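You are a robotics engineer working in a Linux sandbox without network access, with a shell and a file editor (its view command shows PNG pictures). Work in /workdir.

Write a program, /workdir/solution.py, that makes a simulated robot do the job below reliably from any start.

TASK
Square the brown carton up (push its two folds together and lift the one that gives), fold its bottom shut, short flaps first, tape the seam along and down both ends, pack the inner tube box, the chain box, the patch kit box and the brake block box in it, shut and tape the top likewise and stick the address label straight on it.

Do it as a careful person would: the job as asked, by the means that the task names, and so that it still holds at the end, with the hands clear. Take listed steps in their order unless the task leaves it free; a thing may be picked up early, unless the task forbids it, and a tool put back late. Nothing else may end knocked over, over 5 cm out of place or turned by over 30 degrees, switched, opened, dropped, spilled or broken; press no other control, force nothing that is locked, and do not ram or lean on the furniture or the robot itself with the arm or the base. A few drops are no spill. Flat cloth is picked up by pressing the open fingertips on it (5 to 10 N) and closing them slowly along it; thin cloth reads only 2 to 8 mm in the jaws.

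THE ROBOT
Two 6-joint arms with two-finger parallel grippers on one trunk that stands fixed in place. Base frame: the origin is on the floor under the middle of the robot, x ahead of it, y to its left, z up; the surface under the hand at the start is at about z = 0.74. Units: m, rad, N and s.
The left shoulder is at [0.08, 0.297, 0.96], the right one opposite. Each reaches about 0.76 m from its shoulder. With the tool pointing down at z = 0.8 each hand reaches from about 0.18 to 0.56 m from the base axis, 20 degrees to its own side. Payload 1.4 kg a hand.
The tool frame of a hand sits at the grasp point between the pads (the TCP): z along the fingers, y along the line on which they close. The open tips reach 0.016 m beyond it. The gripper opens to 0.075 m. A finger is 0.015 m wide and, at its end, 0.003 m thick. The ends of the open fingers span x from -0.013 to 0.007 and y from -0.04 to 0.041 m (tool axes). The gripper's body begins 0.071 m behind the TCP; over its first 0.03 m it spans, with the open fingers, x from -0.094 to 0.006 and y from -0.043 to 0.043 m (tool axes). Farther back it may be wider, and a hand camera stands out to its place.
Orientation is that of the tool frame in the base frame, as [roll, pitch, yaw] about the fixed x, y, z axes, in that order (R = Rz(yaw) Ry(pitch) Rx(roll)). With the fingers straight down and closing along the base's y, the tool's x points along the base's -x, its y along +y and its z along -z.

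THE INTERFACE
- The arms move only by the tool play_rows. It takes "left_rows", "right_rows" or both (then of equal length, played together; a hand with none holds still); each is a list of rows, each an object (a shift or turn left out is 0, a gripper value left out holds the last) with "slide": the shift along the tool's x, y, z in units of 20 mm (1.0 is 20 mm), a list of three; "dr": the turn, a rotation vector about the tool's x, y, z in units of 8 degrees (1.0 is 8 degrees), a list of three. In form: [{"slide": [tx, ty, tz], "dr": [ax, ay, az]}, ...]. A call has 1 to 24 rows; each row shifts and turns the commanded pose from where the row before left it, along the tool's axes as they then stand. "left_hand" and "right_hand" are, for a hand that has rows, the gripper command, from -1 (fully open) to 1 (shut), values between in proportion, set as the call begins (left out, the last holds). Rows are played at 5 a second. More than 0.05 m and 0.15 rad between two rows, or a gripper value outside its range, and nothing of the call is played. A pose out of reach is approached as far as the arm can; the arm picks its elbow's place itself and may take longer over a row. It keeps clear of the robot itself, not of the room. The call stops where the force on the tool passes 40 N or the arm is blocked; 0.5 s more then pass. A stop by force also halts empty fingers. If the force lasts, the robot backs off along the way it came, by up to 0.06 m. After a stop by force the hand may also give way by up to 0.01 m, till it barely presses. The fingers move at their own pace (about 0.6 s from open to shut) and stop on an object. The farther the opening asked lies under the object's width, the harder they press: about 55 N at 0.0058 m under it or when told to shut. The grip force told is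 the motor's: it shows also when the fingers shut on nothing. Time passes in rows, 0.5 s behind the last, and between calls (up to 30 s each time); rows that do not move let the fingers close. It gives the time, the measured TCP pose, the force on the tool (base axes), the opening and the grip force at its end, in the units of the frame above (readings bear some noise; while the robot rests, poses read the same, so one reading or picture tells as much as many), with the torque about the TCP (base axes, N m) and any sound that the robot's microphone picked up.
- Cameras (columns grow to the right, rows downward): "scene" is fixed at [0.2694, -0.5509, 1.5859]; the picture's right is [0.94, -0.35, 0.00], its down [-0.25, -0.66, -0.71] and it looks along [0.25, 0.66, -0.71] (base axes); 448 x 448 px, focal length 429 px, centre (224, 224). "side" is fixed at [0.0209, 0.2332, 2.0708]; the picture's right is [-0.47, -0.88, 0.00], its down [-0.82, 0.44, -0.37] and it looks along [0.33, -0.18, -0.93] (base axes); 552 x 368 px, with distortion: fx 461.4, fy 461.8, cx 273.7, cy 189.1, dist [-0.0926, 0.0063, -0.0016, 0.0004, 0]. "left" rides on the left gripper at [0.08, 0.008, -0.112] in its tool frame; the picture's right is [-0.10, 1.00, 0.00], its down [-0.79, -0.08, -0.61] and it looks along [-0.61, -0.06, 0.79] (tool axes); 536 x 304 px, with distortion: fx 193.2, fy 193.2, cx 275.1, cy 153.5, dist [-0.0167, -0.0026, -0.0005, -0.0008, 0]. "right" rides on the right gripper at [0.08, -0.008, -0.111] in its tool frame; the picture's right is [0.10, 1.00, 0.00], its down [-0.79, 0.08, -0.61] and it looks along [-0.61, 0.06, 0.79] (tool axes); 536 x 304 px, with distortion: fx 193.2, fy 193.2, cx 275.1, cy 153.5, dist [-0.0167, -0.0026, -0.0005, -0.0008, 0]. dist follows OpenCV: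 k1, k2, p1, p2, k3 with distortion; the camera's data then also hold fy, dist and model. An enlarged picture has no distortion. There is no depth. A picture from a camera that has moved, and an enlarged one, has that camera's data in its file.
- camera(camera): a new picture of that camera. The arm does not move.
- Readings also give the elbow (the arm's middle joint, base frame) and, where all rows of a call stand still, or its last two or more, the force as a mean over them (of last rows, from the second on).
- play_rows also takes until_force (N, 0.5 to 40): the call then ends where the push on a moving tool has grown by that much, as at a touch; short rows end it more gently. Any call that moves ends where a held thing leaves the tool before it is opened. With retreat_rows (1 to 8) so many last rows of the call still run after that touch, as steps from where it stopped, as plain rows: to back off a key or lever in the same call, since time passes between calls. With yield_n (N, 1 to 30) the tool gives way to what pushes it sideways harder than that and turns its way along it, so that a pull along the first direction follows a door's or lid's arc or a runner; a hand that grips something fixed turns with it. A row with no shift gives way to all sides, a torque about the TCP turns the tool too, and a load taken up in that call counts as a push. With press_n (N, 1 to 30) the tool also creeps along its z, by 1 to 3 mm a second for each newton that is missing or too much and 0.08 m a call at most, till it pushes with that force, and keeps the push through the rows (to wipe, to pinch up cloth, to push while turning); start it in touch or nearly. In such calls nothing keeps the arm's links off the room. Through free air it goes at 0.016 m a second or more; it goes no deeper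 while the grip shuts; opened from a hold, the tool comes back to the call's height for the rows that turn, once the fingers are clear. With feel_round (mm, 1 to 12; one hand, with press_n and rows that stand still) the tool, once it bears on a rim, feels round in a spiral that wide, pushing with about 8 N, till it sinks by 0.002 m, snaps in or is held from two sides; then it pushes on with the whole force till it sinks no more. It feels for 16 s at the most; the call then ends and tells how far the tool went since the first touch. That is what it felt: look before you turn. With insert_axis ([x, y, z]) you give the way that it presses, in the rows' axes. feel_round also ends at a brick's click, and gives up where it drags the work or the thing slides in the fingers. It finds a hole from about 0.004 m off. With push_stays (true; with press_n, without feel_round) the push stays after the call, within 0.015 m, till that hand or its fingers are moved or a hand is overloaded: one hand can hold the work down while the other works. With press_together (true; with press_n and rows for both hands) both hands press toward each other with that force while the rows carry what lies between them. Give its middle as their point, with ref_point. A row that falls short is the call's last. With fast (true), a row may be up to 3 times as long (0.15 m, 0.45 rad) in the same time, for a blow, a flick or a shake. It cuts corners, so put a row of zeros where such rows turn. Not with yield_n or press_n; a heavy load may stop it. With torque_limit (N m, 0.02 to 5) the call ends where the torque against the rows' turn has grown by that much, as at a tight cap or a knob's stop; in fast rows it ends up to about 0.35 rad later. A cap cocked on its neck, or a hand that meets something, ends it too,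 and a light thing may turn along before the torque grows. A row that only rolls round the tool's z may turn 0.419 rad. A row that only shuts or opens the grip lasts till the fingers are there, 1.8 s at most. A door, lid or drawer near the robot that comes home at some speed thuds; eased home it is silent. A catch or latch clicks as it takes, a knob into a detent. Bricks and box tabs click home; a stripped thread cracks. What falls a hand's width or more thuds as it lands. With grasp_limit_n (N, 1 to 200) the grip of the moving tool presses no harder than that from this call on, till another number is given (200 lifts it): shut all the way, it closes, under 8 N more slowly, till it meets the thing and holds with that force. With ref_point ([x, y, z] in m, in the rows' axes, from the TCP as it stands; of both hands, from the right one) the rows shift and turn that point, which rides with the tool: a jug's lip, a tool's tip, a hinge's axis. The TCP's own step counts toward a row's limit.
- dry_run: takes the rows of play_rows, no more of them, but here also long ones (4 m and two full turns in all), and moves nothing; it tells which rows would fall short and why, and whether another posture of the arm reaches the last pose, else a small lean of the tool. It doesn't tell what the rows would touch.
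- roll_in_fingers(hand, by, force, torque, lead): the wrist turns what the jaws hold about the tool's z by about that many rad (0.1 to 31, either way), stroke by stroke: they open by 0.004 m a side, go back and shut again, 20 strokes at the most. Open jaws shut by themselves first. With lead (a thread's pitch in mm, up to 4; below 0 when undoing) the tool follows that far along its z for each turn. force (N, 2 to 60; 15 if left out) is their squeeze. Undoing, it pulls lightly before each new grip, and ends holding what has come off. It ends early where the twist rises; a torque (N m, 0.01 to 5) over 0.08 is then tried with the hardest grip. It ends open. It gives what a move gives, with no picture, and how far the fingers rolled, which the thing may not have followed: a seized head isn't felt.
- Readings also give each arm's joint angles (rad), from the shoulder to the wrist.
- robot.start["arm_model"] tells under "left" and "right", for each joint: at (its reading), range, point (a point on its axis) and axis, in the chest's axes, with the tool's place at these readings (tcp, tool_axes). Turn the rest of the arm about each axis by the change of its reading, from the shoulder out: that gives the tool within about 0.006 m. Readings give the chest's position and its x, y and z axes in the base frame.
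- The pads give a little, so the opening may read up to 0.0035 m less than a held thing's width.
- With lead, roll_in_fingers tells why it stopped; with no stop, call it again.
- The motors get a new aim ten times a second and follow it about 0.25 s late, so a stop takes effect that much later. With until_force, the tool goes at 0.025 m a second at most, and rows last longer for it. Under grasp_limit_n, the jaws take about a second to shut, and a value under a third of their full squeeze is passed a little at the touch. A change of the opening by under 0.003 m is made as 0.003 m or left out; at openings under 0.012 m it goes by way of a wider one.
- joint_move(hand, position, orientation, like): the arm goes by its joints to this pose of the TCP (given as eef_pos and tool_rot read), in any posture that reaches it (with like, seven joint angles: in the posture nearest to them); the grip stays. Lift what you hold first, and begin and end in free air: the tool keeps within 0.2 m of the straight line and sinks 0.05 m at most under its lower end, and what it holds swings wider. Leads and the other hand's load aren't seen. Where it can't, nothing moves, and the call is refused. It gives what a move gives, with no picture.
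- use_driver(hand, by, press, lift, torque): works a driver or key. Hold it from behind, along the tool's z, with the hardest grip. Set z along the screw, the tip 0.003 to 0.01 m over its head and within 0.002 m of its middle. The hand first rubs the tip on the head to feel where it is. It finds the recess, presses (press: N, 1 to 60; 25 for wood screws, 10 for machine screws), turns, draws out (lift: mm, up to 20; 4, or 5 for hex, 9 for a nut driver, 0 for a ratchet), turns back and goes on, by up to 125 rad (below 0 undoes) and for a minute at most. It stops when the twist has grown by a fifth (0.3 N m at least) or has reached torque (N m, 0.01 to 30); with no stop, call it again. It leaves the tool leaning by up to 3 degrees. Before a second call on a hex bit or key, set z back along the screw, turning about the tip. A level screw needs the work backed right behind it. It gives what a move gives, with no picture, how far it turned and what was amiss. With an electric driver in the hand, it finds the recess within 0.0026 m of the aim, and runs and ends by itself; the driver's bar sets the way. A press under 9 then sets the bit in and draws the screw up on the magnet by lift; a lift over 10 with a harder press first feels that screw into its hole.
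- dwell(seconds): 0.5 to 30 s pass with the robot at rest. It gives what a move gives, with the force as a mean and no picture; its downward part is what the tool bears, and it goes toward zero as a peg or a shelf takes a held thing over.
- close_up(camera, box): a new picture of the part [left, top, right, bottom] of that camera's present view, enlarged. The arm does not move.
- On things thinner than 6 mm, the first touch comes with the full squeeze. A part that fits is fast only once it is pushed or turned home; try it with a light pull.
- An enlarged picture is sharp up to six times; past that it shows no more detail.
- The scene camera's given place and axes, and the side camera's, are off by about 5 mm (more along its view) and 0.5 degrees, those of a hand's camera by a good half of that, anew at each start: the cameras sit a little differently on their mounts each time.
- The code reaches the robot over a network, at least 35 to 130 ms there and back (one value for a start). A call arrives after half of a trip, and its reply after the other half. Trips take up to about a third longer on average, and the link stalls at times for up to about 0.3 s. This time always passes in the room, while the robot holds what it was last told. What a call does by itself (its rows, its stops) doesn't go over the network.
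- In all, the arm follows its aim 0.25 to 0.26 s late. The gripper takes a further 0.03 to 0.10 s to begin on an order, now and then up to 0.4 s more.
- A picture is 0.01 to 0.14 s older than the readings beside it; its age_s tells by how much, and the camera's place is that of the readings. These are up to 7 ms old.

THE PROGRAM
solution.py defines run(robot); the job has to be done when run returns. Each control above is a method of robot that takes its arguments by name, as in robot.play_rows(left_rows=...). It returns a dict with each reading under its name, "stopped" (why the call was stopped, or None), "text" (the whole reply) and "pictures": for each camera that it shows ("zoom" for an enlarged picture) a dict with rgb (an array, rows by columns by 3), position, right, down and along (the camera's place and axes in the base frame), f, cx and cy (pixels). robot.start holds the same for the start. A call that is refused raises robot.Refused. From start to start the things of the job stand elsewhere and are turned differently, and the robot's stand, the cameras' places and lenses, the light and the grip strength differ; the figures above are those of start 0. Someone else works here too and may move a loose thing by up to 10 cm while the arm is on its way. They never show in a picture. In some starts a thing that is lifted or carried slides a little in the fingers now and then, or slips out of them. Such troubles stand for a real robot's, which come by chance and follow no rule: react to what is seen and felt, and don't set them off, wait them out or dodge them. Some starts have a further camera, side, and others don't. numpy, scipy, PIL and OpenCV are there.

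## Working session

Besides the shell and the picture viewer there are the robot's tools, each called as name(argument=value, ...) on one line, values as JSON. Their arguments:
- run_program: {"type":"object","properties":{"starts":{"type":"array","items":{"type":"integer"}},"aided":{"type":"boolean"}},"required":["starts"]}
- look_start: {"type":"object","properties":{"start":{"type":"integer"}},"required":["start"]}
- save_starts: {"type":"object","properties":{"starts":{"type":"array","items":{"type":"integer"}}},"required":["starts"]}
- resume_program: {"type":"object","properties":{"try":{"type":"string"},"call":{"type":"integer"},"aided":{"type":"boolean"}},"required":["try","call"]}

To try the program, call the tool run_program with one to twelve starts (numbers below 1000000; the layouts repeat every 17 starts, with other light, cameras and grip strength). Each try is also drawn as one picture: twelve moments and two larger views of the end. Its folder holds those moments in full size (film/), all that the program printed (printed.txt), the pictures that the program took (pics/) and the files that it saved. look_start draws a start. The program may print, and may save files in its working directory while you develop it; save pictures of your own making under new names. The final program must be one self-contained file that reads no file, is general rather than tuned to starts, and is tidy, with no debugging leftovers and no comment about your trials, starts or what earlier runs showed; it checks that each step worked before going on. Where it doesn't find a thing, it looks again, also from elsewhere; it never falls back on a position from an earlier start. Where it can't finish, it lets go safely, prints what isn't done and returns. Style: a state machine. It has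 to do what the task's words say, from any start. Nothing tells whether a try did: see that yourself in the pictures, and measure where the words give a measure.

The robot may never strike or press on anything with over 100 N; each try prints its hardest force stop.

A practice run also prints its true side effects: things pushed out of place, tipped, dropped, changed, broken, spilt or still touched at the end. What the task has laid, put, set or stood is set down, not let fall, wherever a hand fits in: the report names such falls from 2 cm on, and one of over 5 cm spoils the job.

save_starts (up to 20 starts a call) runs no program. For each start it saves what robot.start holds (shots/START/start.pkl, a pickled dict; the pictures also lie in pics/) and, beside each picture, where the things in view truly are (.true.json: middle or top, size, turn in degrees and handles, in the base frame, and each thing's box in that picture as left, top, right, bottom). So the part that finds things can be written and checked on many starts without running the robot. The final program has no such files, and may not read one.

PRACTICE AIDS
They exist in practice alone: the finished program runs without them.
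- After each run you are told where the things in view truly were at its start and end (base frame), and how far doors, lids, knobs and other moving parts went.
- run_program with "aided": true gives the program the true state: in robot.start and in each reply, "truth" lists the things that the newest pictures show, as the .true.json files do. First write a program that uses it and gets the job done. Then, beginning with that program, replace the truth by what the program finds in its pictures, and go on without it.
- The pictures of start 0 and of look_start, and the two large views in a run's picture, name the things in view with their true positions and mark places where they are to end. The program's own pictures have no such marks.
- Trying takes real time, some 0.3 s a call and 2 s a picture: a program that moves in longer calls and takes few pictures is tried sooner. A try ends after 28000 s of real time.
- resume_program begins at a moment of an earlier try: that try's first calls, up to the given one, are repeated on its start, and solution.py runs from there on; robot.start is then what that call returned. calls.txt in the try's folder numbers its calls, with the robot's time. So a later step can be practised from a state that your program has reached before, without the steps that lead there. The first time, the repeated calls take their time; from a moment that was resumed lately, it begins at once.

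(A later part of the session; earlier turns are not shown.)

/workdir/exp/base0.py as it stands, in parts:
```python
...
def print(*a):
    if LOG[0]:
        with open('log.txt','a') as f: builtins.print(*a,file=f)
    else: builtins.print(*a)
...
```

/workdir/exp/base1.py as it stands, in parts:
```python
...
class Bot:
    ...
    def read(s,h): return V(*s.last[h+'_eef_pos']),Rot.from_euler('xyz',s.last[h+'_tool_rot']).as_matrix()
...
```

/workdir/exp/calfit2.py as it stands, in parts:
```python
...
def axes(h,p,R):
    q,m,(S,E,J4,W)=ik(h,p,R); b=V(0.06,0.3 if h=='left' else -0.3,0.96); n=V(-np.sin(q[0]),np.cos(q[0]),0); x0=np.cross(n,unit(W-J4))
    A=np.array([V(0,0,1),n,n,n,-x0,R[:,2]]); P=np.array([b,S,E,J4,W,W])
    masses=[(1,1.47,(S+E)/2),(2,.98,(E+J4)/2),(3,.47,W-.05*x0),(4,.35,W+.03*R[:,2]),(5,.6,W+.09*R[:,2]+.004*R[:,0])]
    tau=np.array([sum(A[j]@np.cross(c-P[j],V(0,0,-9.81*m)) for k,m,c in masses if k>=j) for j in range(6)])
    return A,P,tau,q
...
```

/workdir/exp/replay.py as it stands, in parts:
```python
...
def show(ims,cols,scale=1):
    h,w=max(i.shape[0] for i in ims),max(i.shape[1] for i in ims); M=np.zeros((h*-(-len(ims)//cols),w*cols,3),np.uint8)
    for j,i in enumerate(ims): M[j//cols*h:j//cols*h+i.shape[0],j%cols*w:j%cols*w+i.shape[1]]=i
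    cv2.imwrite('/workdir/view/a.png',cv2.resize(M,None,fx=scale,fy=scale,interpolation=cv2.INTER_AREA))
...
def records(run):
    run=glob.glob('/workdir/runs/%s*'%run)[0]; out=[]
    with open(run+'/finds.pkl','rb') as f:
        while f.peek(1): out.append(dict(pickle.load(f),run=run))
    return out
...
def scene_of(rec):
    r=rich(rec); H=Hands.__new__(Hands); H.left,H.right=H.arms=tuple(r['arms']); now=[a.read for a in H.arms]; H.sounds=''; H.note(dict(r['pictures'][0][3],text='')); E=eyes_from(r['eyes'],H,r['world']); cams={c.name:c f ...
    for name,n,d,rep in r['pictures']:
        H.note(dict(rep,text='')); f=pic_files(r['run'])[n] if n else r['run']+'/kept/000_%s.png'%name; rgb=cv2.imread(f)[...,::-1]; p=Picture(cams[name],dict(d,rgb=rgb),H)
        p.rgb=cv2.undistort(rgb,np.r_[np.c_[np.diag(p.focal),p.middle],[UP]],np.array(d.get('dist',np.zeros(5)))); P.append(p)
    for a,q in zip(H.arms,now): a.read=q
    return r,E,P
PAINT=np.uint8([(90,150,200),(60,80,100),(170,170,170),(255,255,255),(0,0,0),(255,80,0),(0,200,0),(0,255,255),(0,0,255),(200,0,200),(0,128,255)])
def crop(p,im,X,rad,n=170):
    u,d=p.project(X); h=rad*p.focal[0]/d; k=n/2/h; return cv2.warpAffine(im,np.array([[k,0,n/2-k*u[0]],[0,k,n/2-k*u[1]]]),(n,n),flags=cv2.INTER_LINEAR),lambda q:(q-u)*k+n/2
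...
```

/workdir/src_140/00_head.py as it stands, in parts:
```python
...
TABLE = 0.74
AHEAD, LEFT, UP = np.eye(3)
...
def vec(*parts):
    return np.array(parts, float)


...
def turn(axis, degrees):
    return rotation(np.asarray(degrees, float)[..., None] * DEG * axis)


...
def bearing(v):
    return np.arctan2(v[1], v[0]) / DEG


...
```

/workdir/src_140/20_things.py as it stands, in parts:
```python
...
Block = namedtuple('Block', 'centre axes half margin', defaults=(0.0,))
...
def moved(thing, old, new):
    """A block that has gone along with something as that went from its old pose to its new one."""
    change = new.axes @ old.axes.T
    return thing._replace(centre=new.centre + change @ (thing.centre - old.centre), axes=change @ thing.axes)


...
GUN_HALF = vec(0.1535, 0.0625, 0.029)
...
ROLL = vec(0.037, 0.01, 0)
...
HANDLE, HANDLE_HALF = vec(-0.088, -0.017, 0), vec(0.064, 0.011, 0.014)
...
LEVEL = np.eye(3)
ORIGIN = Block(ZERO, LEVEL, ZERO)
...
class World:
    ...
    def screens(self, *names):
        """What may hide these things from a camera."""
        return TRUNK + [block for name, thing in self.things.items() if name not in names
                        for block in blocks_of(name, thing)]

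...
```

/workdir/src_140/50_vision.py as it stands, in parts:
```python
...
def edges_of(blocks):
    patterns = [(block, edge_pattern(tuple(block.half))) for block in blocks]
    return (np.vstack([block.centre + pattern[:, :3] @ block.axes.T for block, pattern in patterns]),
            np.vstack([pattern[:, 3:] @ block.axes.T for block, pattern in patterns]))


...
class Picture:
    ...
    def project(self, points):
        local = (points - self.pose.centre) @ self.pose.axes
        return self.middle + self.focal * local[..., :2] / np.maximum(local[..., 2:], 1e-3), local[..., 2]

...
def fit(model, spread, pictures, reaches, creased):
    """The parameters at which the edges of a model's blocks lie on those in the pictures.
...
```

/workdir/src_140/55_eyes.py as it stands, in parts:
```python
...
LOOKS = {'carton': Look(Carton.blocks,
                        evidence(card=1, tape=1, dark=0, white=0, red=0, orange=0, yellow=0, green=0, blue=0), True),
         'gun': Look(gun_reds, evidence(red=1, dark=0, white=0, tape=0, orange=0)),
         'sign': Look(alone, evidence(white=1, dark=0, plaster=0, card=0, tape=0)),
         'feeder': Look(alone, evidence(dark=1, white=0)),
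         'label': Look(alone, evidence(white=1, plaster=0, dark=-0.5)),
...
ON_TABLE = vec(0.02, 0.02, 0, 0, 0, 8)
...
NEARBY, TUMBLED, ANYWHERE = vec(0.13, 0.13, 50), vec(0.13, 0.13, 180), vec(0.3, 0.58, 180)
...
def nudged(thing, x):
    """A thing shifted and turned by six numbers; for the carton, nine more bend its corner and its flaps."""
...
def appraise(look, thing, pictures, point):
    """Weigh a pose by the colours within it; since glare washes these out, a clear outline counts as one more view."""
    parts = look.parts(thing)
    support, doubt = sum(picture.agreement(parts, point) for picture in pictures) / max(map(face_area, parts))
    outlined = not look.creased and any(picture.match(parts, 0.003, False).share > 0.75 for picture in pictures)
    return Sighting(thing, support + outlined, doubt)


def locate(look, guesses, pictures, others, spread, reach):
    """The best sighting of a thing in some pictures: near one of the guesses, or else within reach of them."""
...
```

View /workdir/view/a.png

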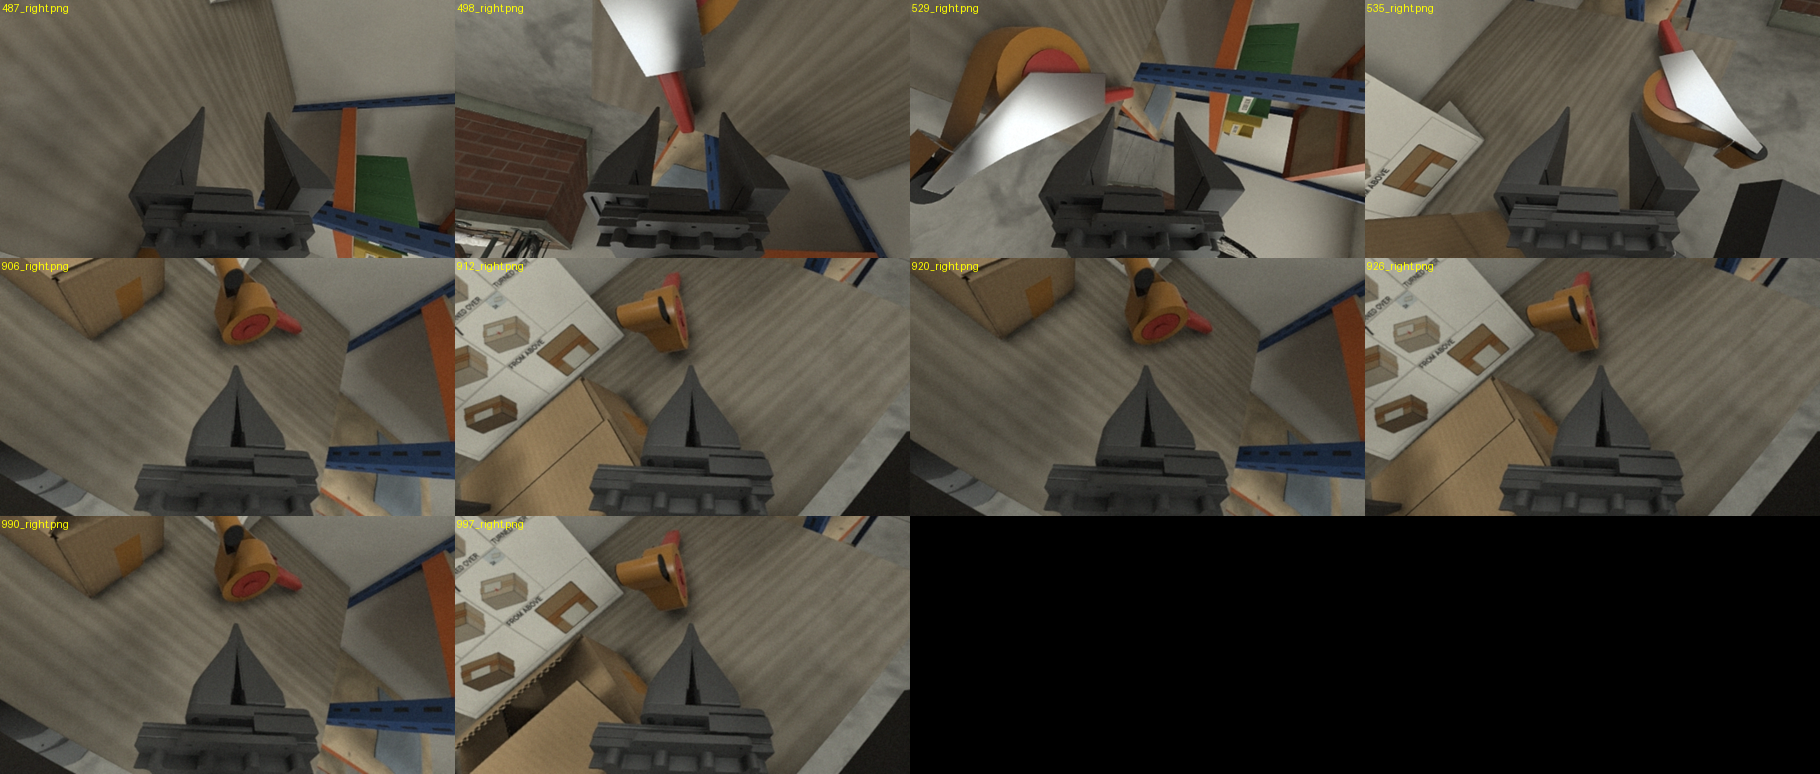

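```bash
cd /workdir; ls -d runs/1[1-4][0-9]_start* | wc -l; grep -l "TROUBLE.*right hand): the held thing left" runs/*/log.txt | tr '\n' ' '; echo; for r in $(grep -l "TROUBLE.*right hand): the held thing left" runs/*/log.txt); do echo $r $(grep -m1 "TROUBLE.*right hand): the held thing left" $r | sed 's/.*measured one//' | cut -c1-60) $(tail -1 $(dirname $r)/printed.txt | cut -c1-40); done; sed -n '/    def survey/,/    def glance/p' src/55_eyes.py; grep -n "def free_place" -A22 src/35_holds.py; grep -n "^def toppled" -A8 src/*.py; grep -n "^def apart" -A8 src/20_things.py; grep -n "^def pose_held" -A40 src/55_eyes.py
```

```text
111
runs/094_start101/log.txt runs/094_start103/log.txt runs/103_start103/log.txt runs/110_start110/log.txt runs/117_start121/log.txt runs/125_start138/log.txt runs/125_start141/log.txt runs/127_start138/log.txt runs/130_start144/log.txt runs/131_start148/log.txt runs/134_start157/log.txt runs/141_start192/log.txt runs/141_start199/log.txt 
runs/094_start101/log.txt #909 ['tape:2142', 'move:1152'] tape the left arm would run into the rob
runs/094_start103/log.txt #282 ['tape:2142', 'move:1152'] tape a move was cut short: stopped in ro
runs/103_start103/log.txt #283 ['tape:2291', 'move:1202'] tape: a move was cut short: stopped in r
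runs/110_start110/log.txt #244 ['tape:2413', 'approach:1998', 'travel:1335', 'move:12 take_stock: a move was cut short: stoppe
runs/117_start121/log.txt #1084 ['tape_far_end:2564', 'put_down:2141', 'release:2128' Done.
runs/125_start138/log.txt #1016 ['take_stock:2058', 'let_go:2207', 'put_down:2171', ' tape_far_end: the carton is not to be se
runs/125_start141/log.txt #749 ['tape:2571', 'approach:2122', 'travel:1417', 'move:13 Done.
runs/127_start138/log.txt #1256 ['tape:2643', 'move:1369'] lay_gun_ready: no posture serves to lay
runs/130_start144/log.txt #852 ['tape:2655', 'approach:2206', 'travel:1453', 'move:13 Done.
runs/131_start148/log.txt #494 ['tape:2670', 'move:1388'] Done.
runs/134_start157/log.txt #828 ['tape:2735', 'move:1408'] Done.
runs/141_start192/log.txt #299 ['tape:2789', 'approach:2306', 'travel:1521', 'follow_ take_stock: the gun is nowhere to be fou
runs/141_start199/log.txt #841 ['tape:2789', 'approach:2306', 'travel:1521', 'follow_ take_stock: the gun is nowhere to be fou
    def survey(self):
        """Look at the flat carton from many sides, to learn both where things are and how the arms are off."""
        pictures = list(self.first.values())
        for arm in self.hands.arms:
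            self.hands.travel(arm, arm.raised(),
                              [block for block in UNSEEN if clearance(*arm.spheres(arm.read), [block]) > 0])
        self.take_in(pictures + self.look_round((2 * flat_carton_in(pictures).centre + WORKSPACE) / 3, UNSEEN, 8))

    def take_in(self, pictures):
        """Calibrate, and find everything; twice over, since things hide each other."""
        things = self.world.things
        self.learn_tints(pictures)
        things['carton'] = self.calibrate(flat_carton_in(pictures), pictures)
        middle = self.find_table(pictures)
        sign = Block(vec(self.world.table_edge + 0.52, things['carton'].centre[1], TABLE + 0.131),
                     turn(LEFT, 35), SIGN_HALF)
        things['sign'] = self.sight('sign', [sign], pictures, vec(0.07, 0.2, 20)).thing
        for name, half in HALVES.items():
            things[name] = self.sight(name, [Block(middle + half[2] * UP, LEVEL, half)], pictures, ANYWHERE).thing
        for name in ('carton', *HALVES):
            self.seek(name, [things[name]], pictures)
        feeder = things['feeder'].centre
        label = self.seek('label', [Block(vec(*feeder[:2], LABEL_HEIGHT), LEVEL, LABEL_HALF)], pictures,
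                          vec(0.05, 0.05, 180))
        if (feeder - label.centre) @ label.axes[:, 0] < 0:
            things['label'] = label._replace(axes=turn(UP, 180) @ label.axes)
        self.surveyed = True

    def find_table(self, pictures):
        """Find the table's front edge and the walls at its ends, in a map of where wood shows; give its middle."""
        xs, ys = np.arange(-0.1, 1.2, 0.005), np.arange(-1.1, 0.9, 0.005)
        points = np.stack(np.broadcast_arrays(xs[:, None], ys, TABLE), -1)
        for picture in pictures:
            picture.attend(LOOKS['table'], self.world.carton.blocks() + TRUNK)
        seen = np.array([picture.evidence_at(points) for picture in pictures])
        wood = seen.sum(0) / (np.abs(seen).sum(0) + 1)
        sums = cv2.matchTemplate(np.float32(wood), np.ones(np.rint(TABLE_SIZE / 0.005).astype(int), np.float32),
                                 cv2.TM_CCORR)
        front, right = np.unravel_index(sums.argmax(), sums.shape)
        self.world.table_edge = xs[front]
        self.world.walls = [Block(vec(0, ys[right] + beyond, 1), LEVEL, vec(1.5, 0.1, 1), margin)
                            for beyond, margin in ((-0.1, 0), (TABLE_SIZE[1] + 0.1, 0.04))]
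        return vec(*(vec(xs[front], ys[right]) + TABLE_SIZE / 2), TABLE)

    def look_round(self, point, blocks, count):
        """Pictures of what lies round a point, from several places by each hand that is free; it ends raised."""
        hands, pictures = self.hands, []
        hands.travel(hands.right, hands.right.raised(), blocks)
        for arm in [arm for arm in hands.arms if not arm.aim.force.any()]:
            for i, aim in enumerate(self.viewpoints(arm, point, blocks, count)):
                pictures += [self.shoot_from(arm, aim, blocks)] + [self.close_up(point, 0.3) for _ in range(i % 4 == 0)]
            hands.travel(arm, arm.raised(), blocks)
        return pictures + [self.shoot()]

    def glance(self, point, radius):
520:def free_place(world, arm, name, hold, home):
521-    """A free place on the table for a held thing, as near to where it came from as can be."""
522-    def rate(place):
523-        way = [placed(hold, place), shifted(placed(hold, place), 0.07 * UP)]
524-        on_edge = place.centre[0] < min(home.centre[0], world.table_edge + 0.07)
525-        return place, UNFIT * on_edge + 3 * way_cost(arm, way, world.all_but())
526-
527-    places = [home._replace(centre=home.centre + 0.04 * vec(x, y, 0), axes=turn(UP, 25 * about) @ home.axes)
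528-              for x, y, about in product(range(-4, 5), repeat=3)]
529-    return best_of([search([(place, 50 * apart(place, home)) for place in places], rate, 1, len(places))],
530-                   f'put the {name} down')
531-
532-
533-# Places of the fingertips that hold the label, as (along the label, over it, how far the fingers point down).
534-LABEL_DOWN = [(0.027, 0.08, 25), (0.027, 0.055, 25), (0.012, 0.035, 28), (0.004, 0.018, 30), (0.002, 0.006, 33)]
535-LABEL_AWAY = [(0.002, 0.01, 33), (-0.033, 0.02, 33), (-0.1, 0.06, 33)]
536-
537-
538-def label_hold(slant):
539-    """A hold on the label's free end, in its own frame, with the fingers at a slant to its length."""
540-    return Aim(np.multiply.outer(-0.041 - 0.00013 * np.abs(slant), AHEAD), axes_from(heading(slant), -LEFT), TIP)
541-
542-
src/35_holds.py:46:def toppled(carton):
src/35_holds.py-47-    """The poses into which the carton can fall, if it stands."""
src/35_holds.py-48-    poses = [(carton.tipped(90 * way), way * np.cross(carton.along(), UP)) for way in (1, -1) if carton.upper_end()]
src/35_holds.py-49-    return [pose.changed(pose.centre + (carton.centre[2] + pose.centre[2] - 2 * TABLE) * aside)
src/35_holds.py-50-            for pose, aside in poses]
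src/35_holds.py-51-
src/35_holds.py-52-
src/35_holds.py-53-def tilted(carton, angle):
src/35_holds.py-54-    """The flat carton lifted at its right fold as a whole."""
149:def apart(a, b):
150-    """About how far the edges of a thing lie apart in two of its poses."""
151-    return norm(a.centre - b.centre) + 0.1 * angle_between(a.axes, b.axes)
152-
153-
154-# The tape gun's frame: x from the handle toward the roller, z along the roller.
155-GUN_HALF = vec(0.1535, 0.0625, 0.029)
156-GUN_WEIGHT = 2.2
157-ROLL = vec(0.037, 0.01, 0)
162:def pose_held(arm, hold, thing):
163-    return moved(ORIGIN._replace(half=thing.half), Block(*hold[:3]), Block(*arm.measured(hold.at)[:3]))
164-
165-
166-def locate_held(arm, name, holds, thing, pictures, others):
167-    """The hold that fits some pictures best, near the first of the given ones or else near one of the others."""
168-    def parts(hold):
169-        return LOOKS[name].parts(pose_held(arm, hold, thing))
170-
171-    def refined(hold):
172-        found = slid(hold, fit(lambda x: parts(slid(hold, x)), spread, pictures, (0.012, 0.008, 0.005, 0.003), False))
173-        return Sighting(found, *sum(picture.agreement(parts(found), centre) for picture in pictures))
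174-
175-    spread, centre = GUN_IN_HAND if name == 'gun' else BOX_IN_HAND, pose_held(arm, holds[0], thing).centre
176-    for picture in pictures:
177-        picture.attend(LOOKS[name], others)
178-    near, *slipped = map(refined, holds)
179-    return max([near._replace(support=1.05 * near.support)] + slipped, key=Sighting.worth).thing
180-
181-
182-class Eyes:
183-    """Takes the pictures, and keeps the world up to date with them."""
184-
185-    def __init__(self, hands, world):
186-        self.hands, self.world = hands, world
187-        data = hands.robot.start['pictures']
188-        self.cameras = {None: Camera('scene', data['scene']),
189-                        **{arm: Camera(arm.name, data[arm.name], arm) for arm in hands.arms}}
190-        self.first = {arm: Picture(camera, data[camera.name], hands) for arm, camera in self.cameras.items()}
191-        self.learn_tints(self.first.values())
192-        self.surveyed = False
193-
194-    def learn_tints(self, pictures):
195-        for camera in self.cameras.values():
196-            camera.tint = tint_of(np.vstack([picture.colours[::4, ::4].reshape(-1, 3)
197-                                             for picture in pictures if picture.camera is camera]))
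198-        for picture in pictures:
199-            picture.shares = None
200-
201-    def shoot(self, arm=None):
202-        camera = self.cameras[arm]
```

```bash
cd /workdir; cat exp/ev.py | cut -c1-260; grep -n "def \|^class" exp/replay.py exp/aid.py exp/dev.py exp/drive.py | cut -c1-170; sed -n '/^def pics_of\|^def pictures_of/,/^def /p' exp/replay.py | cut -c1-240 | head -20
```

```text
"re-run recorded sightings: ev.py run [name] [from-to]"
exec(open('/workdir/exp/replay.py').read())
lo,hi=map(int,(sys.argv[3] if len(sys.argv)>3 else '0-9999').split('-'))
for rec in records(sys.argv[1]):
    if rec['kind']!='sight' or rec['who']=='take_in' or len(sys.argv)>2 and sys.argv[2] not in rec['name'] or not lo<=rec['n']<=hi: continue
    r,E,P=scene_of(rec); s=E.sight(r['name'],r['guesses'],P,*r['args']); t=true_thing(r['truth'],r['name'],r['guesses'][0]); txt,size=errors(r['name'],s.thing,t) if t else ('',0)
    if size>float(os.environ.get('MIN',-1)) or not s.trusted(): print(r['n'],r['who'],r['name'],'%.2f/%.2f'%s[1:],txt,'<<<' if size>8 else '')
exp/replay.py:3:def draw(p,blocks,reach=None,creased=True,rgb=None,k=1):
exp/replay.py:11:def show(ims,cols,scale=1):
exp/replay.py:15:class Rb: pass
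exp/replay.py:16:def load_survey(path):
exp/replay.py:21:def records(run):
exp/replay.py:27:def pic_files(run):
exp/replay.py:32:def scene_of(rec):
exp/replay.py:40:def crop(p,im,X,rad,n=170):
exp/replay.py:42:def detail(p,X,rad,models,n=170):
exp/aid.py:5:def mock_eyes():
exp/aid.py:6:    def survey(s):
exp/aid.py:17:    def find(s,name,*e):
exp/aid.py:27:    def width(H,a):
exp/aid.py:33:def true_thing(T,name,old):
exp/aid.py:36:def _true_thing(T,name,old):
exp/aid.py:40:def errors(name,a,b):
exp/aid.py:47:def gstr(g): return ''.join('.' if v==0 else '-' if v<TAPE_GAIN else str(min(9,int(v*10))) for v in g)
exp/aid.py:48:def watch_eyes():
exp/aid.py:50:    def _pinit(s,camera,data,hands):
exp/aid.py:52:    def record(s,kind,name,pictures,**more):
exp/aid.py:55:    def _sight(s,name,guesses,pictures,*a):
exp/aid.py:62:    def _held(s,arm,name,hold,thing):
exp/aid.py:70:    def _gains(s,p):
exp/aid.py:74:def eyes_state(E): return dict(cams={c.name:(c.mount,c.error,c.tint) for c in E.cameras.values()},first=E.first[None].raw,common=COMMON.copy(),surveyed=E.su
exp/aid.py:75:def eyes_from(d,H,W):
exp/aid.py:83:def true_roller(T,arm,hold,carton):
exp/dev.py:5:def log(*a,**k):
exp/dev.py:7:class Spy:
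exp/dev.py:8:    def __init__(s,robot,n=0):
exp/dev.py:10:    def see(s,r):
exp/dev.py:12:    def __getattr__(s,name):
exp/dev.py:13:        def f(**k):
exp/dev.py:24:def true_carton(T,C):
exp/dev.py:34:    def res(x):
exp/dev.py:49:def cstr(C): return '%.3f %.3f %.3f u%.0f z%.2f th%.0f '%(*C.centre,C.course(),C.axes[2,2],C.corner)+' '.join('%s%d=%.0f'%('TB'[e<0],i,a) for (i,e),a in C.f
exp/dev.py:50:def astr(H,arm):
exp/dev.py:54:class Unp(pickle.Unpickler):
exp/dev.py:55:    def find_class(s,m,n):
exp/dev.py:57:def plain(o):
exp/dev.py:65:def rich(o):
exp/dev.py:76:def load_state(f): return rich(pickle.load(open(f,'rb')))
exp/dev.py:77:class Dev:
exp/dev.py:79:    def __init__(s,robot,state):
exp/dev.py:88:    def save(s):
exp/dev.py:91:    def tell(s,tag='',*arms):
exp/dev.py:97:    def zoom(s,c,X,size):
exp/dev.py:102:    def look(s,X=None,size=.45):
exp/dev.py:104:    def room(s,gun=True):
exp/dev.py:110:def poke(n,t,roll,pit=0):
exp/dev.py:113:def touch(p,n,A,F=0): return Aim(p,A,TIP_CORNERS[np.argmax(n@A@TIP_CORNERS.T)],F*n)
exp/dev.py:114:def inflap(C,side,end,arm):
exp/dev.py:116:def inwall(C,side,arm):
exp/dev.py:120:def push(self, at=TIP):
exp/drive.py:1:def save_job(J,state):
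exp/drive.py:5:def make_job(robot,path=None):
exp/drive.py:12:def drive(robot,path=None,until=None,count=199,state=None,hybrid=False,troubles=6,trace=False):
exp/drive.py:16:    def _roll(s,places,*a):
exp/drive.py:20:    def _feel(s,*a):
exp/drive.py:24:    def _print(text):
exp/drive.py:43:def trace_moves(J,name):
exp/drive.py:45:    def _move(H,paths,step=.025,grip=None,rest=0,**o):
```

```bash
cd /workdir; sed -n 3,46p exp/replay.py | cut -c1-230; sed -n 5,30p exp/aid.py | cut -c1-230; sed -n 5,14p exp/drive.py | cut -c1-260;  sed -n 24,42p exp/drive.py | cut -c1-200
```

```text
def draw(p,blocks,reach=None,creased=True,rgb=None,k=1):
    im=np.uint8(np.dstack([np.clip(p.image*60+128,0,255)]*3)) if rgb is None else rgb[...,::-1].copy(); im=cv2.resize(im,None,fx=k,fy=k)
    pts=edges_of(blocks)[0]; u,d=p.project(pts); ok=p.shows(u,d)&(d<p.depths(u,blocks)+.002)
    cv=cv2.resize(np.uint8(p.arms.reshape(int(np.ceil(p.size[0]/4)),-1).T<2),im.shape[1::-1],interpolation=0); im[...,0]=np.where(cv,150,im[...,0])
    for a in u[ok]: cv2.circle(im,tuple(np.int32((a+.5)*k)),1,(0,0,255),-1)
    if reach:
        for a in p.match(blocks,reach,creased).pixels: cv2.circle(im,tuple(np.int32((a+.5)*k)),0,(0,255,0),-1)
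    return im
def show(ims,cols,scale=1):
    h,w=max(i.shape[0] for i in ims),max(i.shape[1] for i in ims); M=np.zeros((h*-(-len(ims)//cols),w*cols,3),np.uint8)
    for j,i in enumerate(ims): M[j//cols*h:j//cols*h+i.shape[0],j%cols*w:j%cols*w+i.shape[1]]=i
    cv2.imwrite('/workdir/view/a.png',cv2.resize(M,None,fx=scale,fy=scale,interpolation=cv2.INTER_AREA))
class Rb: pass
def load_survey(path):
    R,T,T0=pickle.load(open(path,'rb')); r=Rb(); r.start={**R[0][2],'pictures':{n:d for n,d,_ in R[:3]}}; H=Hands(r); W=World(); E=Eyes(H,W); cams={c.name:c for c in E.cameras.values()}; P=[]
    for n,d,rep in R: H.note(rep); P.append(Picture(cams[n],d,H)); P[-1].rgb=cv2.undistort(d['rgb'],np.r_[np.c_[np.diag(P[-1].focal),P[-1].middle],[UP]],np.array(d.get('dist',np.zeros(5))))
    E.learn_tints(P); return E,P,T
exec(open('/workdir/exp/aid.py').read())
def records(run):
    run=glob.glob('/workdir/runs/%s*'%run)[0]; out=[]
    with open(run+'/finds.pkl','rb') as f:
        while f.peek(1): out.append(dict(pickle.load(f),run=run))
    return out
@lru_cache(None)
def pic_files(run):
    F=sorted((f for f in glob.glob(run+'/kept/*.png') if '/000_' not in f),key=lambda f:int(os.path.basename(f).split('_')[0])); N=[int(l.split()[0]) for l in open(run+'/calls.txt') if 'camera' in l or 'close_up' in l]
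    for l in open(run+'/log.txt'):
        if ' refused ' in l: k=int(l.split()[0][1:]); N=[n+(n>=k) for n in N]
    return dict(zip(N[::-1],F[::-1]))
def scene_of(rec):
    r=rich(rec); H=Hands.__new__(Hands); H.left,H.right=H.arms=tuple(r['arms']); now=[a.read for a in H.arms]; H.sounds=''; H.note(dict(r['pictures'][0][3],text='')); E=eyes_from(r['eyes'],H,r['world']); cams={c.name:c for c in E.
    for name,n,d,rep in r['pictures']:
        H.note(dict(rep,text='')); f=pic_files(r['run'])[n] if n else r['run']+'/kept/000_%s.png'%name; rgb=cv2.imread(f)[...,::-1]; p=Picture(cams[name],dict(d,rgb=rgb),H)
        p.rgb=cv2.undistort(rgb,np.r_[np.c_[np.diag(p.focal),p.middle],[UP]],np.array(d.get('dist',np.zeros(5)))); P.append(p)
    for a,q in zip(H.arms,now): a.read=q
    return r,E,P
PAINT=np.uint8([(90,150,200),(60,80,100),(170,170,170),(255,255,255),(0,0,0),(255,80,0),(0,200,0),(0,255,255),(0,0,255),(200,0,200),(0,128,255)])
def crop(p,im,X,rad,n=170):
    u,d=p.project(X); h=rad*p.focal[0]/d; k=n/2/h; return cv2.warpAffine(im,np.array([[k,0,n/2-k*u[0]],[0,k,n/2-k*u[1]]]),(n,n),flags=cv2.INTER_LINEAR),lambda q:(q-u)*k+n/2
def detail(p,X,rad,models,n=170):
    a,f=crop(p,p.rgb[...,::-1].copy(),X,rad,n); b,_=crop(p,PAINT[p.shares.argmax(0)],X,rad,n)
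    for B,c in zip(models,((0,0,255),(0,255,0))):
        u,d=p.project(edges_of(B)[0])
        for q in f(u[p.shows(u,d)&(d<p.depths(u,B)+.002)]): cv2.circle(a,tuple(np.int32(q+.5)),int(n>250),c,-1)
def mock_eyes():
    def survey(s):
        H,W=s.hands,s.world; n=int(os.environ.get('LAY',14)); L=json.load(open('/workdir/exp/layouts.json'))[str(n%17)]; rg=s.rg=np.random.default_rng(n); T=W.things
        for a in H.arms:
            a.offset=rg.normal(0,1,6)*vec(.8,.5,.6,3,1.6,3)*DEG; q=a.joints(vec(.4,.2*a.side,.85),DOWN); a.shift=ZERO; a.shift=a.chain(q).position-a.chain(q+a.offset).position; H.restart(a,a.read)
        x,y,u=L['carton']; c=Carton(ZERO,turn(UP,u+90)@np.array([[0,0,1.],[1,0,0],[0,1,0]]),2).resting(); s.surveyed=T['carton']=c.changed(c.centre+vec(x,y,TABLE)-flat_frame(c).centre)
        T['gun']=Block(vec(*L['gun'][:2],.769),turn(UP,L['gun'][2]),GUN_HALF)
        for n,b in zip(SLOTS,L['boxes']): T[n]=Block(vec(*b[:2],TABLE+SLOTS[n].half[2]),turn(UP,b[2]),SLOTS[n].half)
        T['label']=Block(vec(*L['label'][:2],.815),turn(UP,L['label'][2]+90),LABEL_HALF); T['feeder']=moved(Block(vec(0.026, 0, -0.039),LEVEL,FEEDER_HALF),ORIGIN,T['label'])
        W.table_edge=L['edge']; a,b,m=L['sign']; A=turn(UP,-np.arcsin((a-b)/.42)/DEG)@turn(LEFT,35)
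        T['sign']=Block(vec((a+b)/2,m,TABLE)+.16*A[:,2],A,SIGN_HALF); W.walls=[Block(vec(.4,y+.61,1),LEVEL,vec(1,.1,1),.03),Block(vec(.4,y-.79,1),LEVEL,vec(1,.1,1))]
        for a in H.arms: H.travel(a,a.raised(),W.everything())
    def find(s,name,*e):
        s.world.things[name]=t=e[0] if e else s.world.things[name]; who=sys._getframe(1).f_code.co_name
        if who=='approach' and s.rg.random()<float(os.environ.get('PUSH',0)) and name not in('label','gun') and sys._getframe(2).f_code.co_name not in('pinch','tape'):
            for _ in range(50):
                u=nudged(t,np.r_[heading(s.rg.uniform(0,360))*s.rg.uniform(.04,.1),0,0,s.rg.uniform(-30,30)])
                if s.world.has_room_for(u) if name=='carton' else u.centre[0]>s.world.table_edge+.05 and clearance(corners_of(u),0,s.world.all_but(name))>.01:
                    s.world.things[name]=t=u; log('   pushed',name,u.centre,round(bearing(u.axes[:,0])),sys._getframe(2).f_code.co_name); break
        return t
    Eyes.survey=survey; Eyes.find=find; Eyes.find_held=lambda s,arm,name,hold,thing:hold; Eyes.shoot=Eyes.close_up=lambda *a:None; Eyes.glance=lambda *a:[]
    Eyes.sight=lambda s,name,g,*a:Sighting(g[0],1*(name!='label'),0); Eyes.tape_shows=lambda *a:np.ones(len(TAPE_SPOTS),bool); Hands.listen=lambda s:'rip'
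    def width(H,a):
        f=sys._getframe(1)
        while f and f.f_code.co_name not in('take_gun','pinch','take_box','let_go','hold_seam'): f=f.f_back
        n=f and f.f_code.co_name
def make_job(robot,path=None):
    mock_eyes() if MOCK else watch_eyes()
    if not path: return Job(Spy(robot)),'survey'
    d=load_state(path); J=Job.__new__(Job); J.__dict__.update({'rises':cycle(FOLD_RISES),'seam':None,'track':0,'gun_ready':d['W'].things.get('gun'),'doubts':[],'passes':Counter(),'shifts':0,'pinching':['right']*(d['state']=='hold_seam' and d['H'].right.opening
    J.pinching={getattr(J,a):J.first for a in J.pinching}; J.hands.sounds=''; J.hands.caution=0; J.hands.robot=r=Spy(robot,d['n']); r.truth={**d['truth'],**r.truth}; J.eyes=eyes_from(d['E'],J.hands,J.world); J.eyes.rg=np.random.default_rng(0)
    if d['state']=='tape' and not J.seam: J.seam=J.left.aim
    return J,d['state']
def drive(robot,path=None,until=None,count=199,state=None,hybrid=False,troubles=6,trace=False):
    global HYBRID; HYBRID=hybrid
    J,st=make_job(robot,path); state=getattr(J,state or st); visits=Counter(); left=[troubles]; roll=Job.roll; feel=Hands.feel_ahead
    def _print(text):
        log('PRINT',text); MOCK or builtins.print(text[:150]); e=sys.exc_info()[1]
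        if not isinstance(e,Trouble): return
        log('TROUBLE',e,'#%d'%J.hands.robot.n,[f.name+':%d'%f.lineno for f in traceback.extract_tb(e.__traceback__)[1:]]); left[0]-=1
        if 'posture' in str(e): log(*[w[:200] for w in WHY[-2:]],sep='\n')
        elif not MOCK: log(*[astr(J.hands,a) for a in J.hands.arms],sep='\n')
    globals()['print']=_print
    while state and count and left[0]>=0:
        key=state,len(J.taped),len(J.unpacked); visits[key]+=1
        if visits[key]>TRIES: state=J.finish
        log('=== #%d %s t=%.0f cpu=%.0f'%(J.hands.robot.n,state.__name__,J.hands.reply['time_s'],time.process_time()),cstr(J.world.carton) if MOCK and J.world.things else ''); count-=1; WHY.clear()
        try: state=J.attempt(state)
        except Exception:
            log(traceback.format_exc()); raise
        save_job(J,state and state.__name__)
        if state and state.__name__==until: break
    log('=== end #%d'%J.hands.robot.n)
    return J
```

```bash
cd /workdir; cat > exp/tum.py <<'EOF'
exec(open('/workdir/exp/replay.py').read())
def reds(gun):
    hubs=[Block(ROLL+s*0.025*UP,turn(UP,a),vec(0.0345,0.0092,0.0002)) for s in (1,-1) for a in range(0,180,30)]
    return [moved(p,ORIGIN,gun) for p in hubs[SL]+[Block(HANDLE,LEVEL,HANDLE_HALF-vec(.002,.0005,.001))]]
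ims=[]
for run,ns,SL,A,z,xy in [('141_start192',(494,),slice(6,12),turn(AHEAD,180),.769,(.3,-.56)),('141_start199',(860,945),slice(0,6),turn(LEFT,-20.9)@turn(AHEAD,-90),TABLE+.0525-.037*.357+.0093,(.5,-.38))]:
  for n in ns:
    rec=[r for r in records(run) if r['n']==n and r['name']=='gun'][0]; r,E,P=scene_of(rec)
    look=LOOKS['gun']._replace(parts=reds); oth=E.world.screens('gun')
    s=locate(look,[Block(vec(*xy,z),A,GUN_HALF)],P,oth,ON_TABLE,TUMBLED); g=s.thing
    x=fit(lambda x:reds(nudged(g,x)),vec(.02,.02,.02,10,10,10),P,(.012,.008,.005,.003),False); g2=nudged(g,x)
    print(run,n,g.centre.round(3),round(bearing(g.axes[:,0])),'%.2f/%.2f'%s[1:],'free',(x*[1e3,1e3,1e3,1,1,1]).round(1),'%.2f/%.2f'%appraise(look,g2,P,g.centre)[1:],'up in gun',g2.axes[2].round(3),E.world.table_edge, r['guesses'][0].centre.round(3))
    for p in P:
        u,d=p.project(g.centre)
        if d>0 and (u>-30).all() and (u<p.size+30).all():
            a,f=crop(p,p.rgb[...,::-1].copy(),g.centre,.2,300); b,_=crop(p,PAINT[p.shares.argmax(0)],g.centre,.2,300)
            for B,c in ((reds(g),(0,255,0)),(reds(g2),(255,255,0))):
                for q in f(p.project(edges_of(B)[0])[0]): cv2.circle(a,tuple(np.int32(q+.5)),0,c,-1)
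            ims.append(np.vstack([a,b]))
show(ims,6)
EOF
OMP_NUM_THREADS=1 python3 exp/tum.py
```

```text
141_start192 494 [ 0.302 -0.563  0.769] 121 1.39/0.83 free [-1.9 -2.3 -0.2  2.1  7.9  0.8] 1.34/0.68 up in gun [ 0.103 -0.099 -0.99 ] 0.21500000000000027 [ 0.295 -0.563  0.769]
141_start199 860 [ 0.534 -0.388  0.789] 140 2.20/0.17 free [ 6.3 -0.1 -7.9 -0.7  1.4  1.4] 2.36/0.04 up in gun [ 0.368 -0.93   0.024] 0.16500000000000023 [ 0.467 -0.371  0.769]
141_start199 945 [ 0.534 -0.386  0.789] 141 3.00/0.27 free [ 7.  -2.8 -7.7 -0.7  1.4  0.5] 3.28/0.15 up in gun [ 0.366 -0.93   0.025] 0.16500000000000023 [ 0.467 -0.371  0.769]
```

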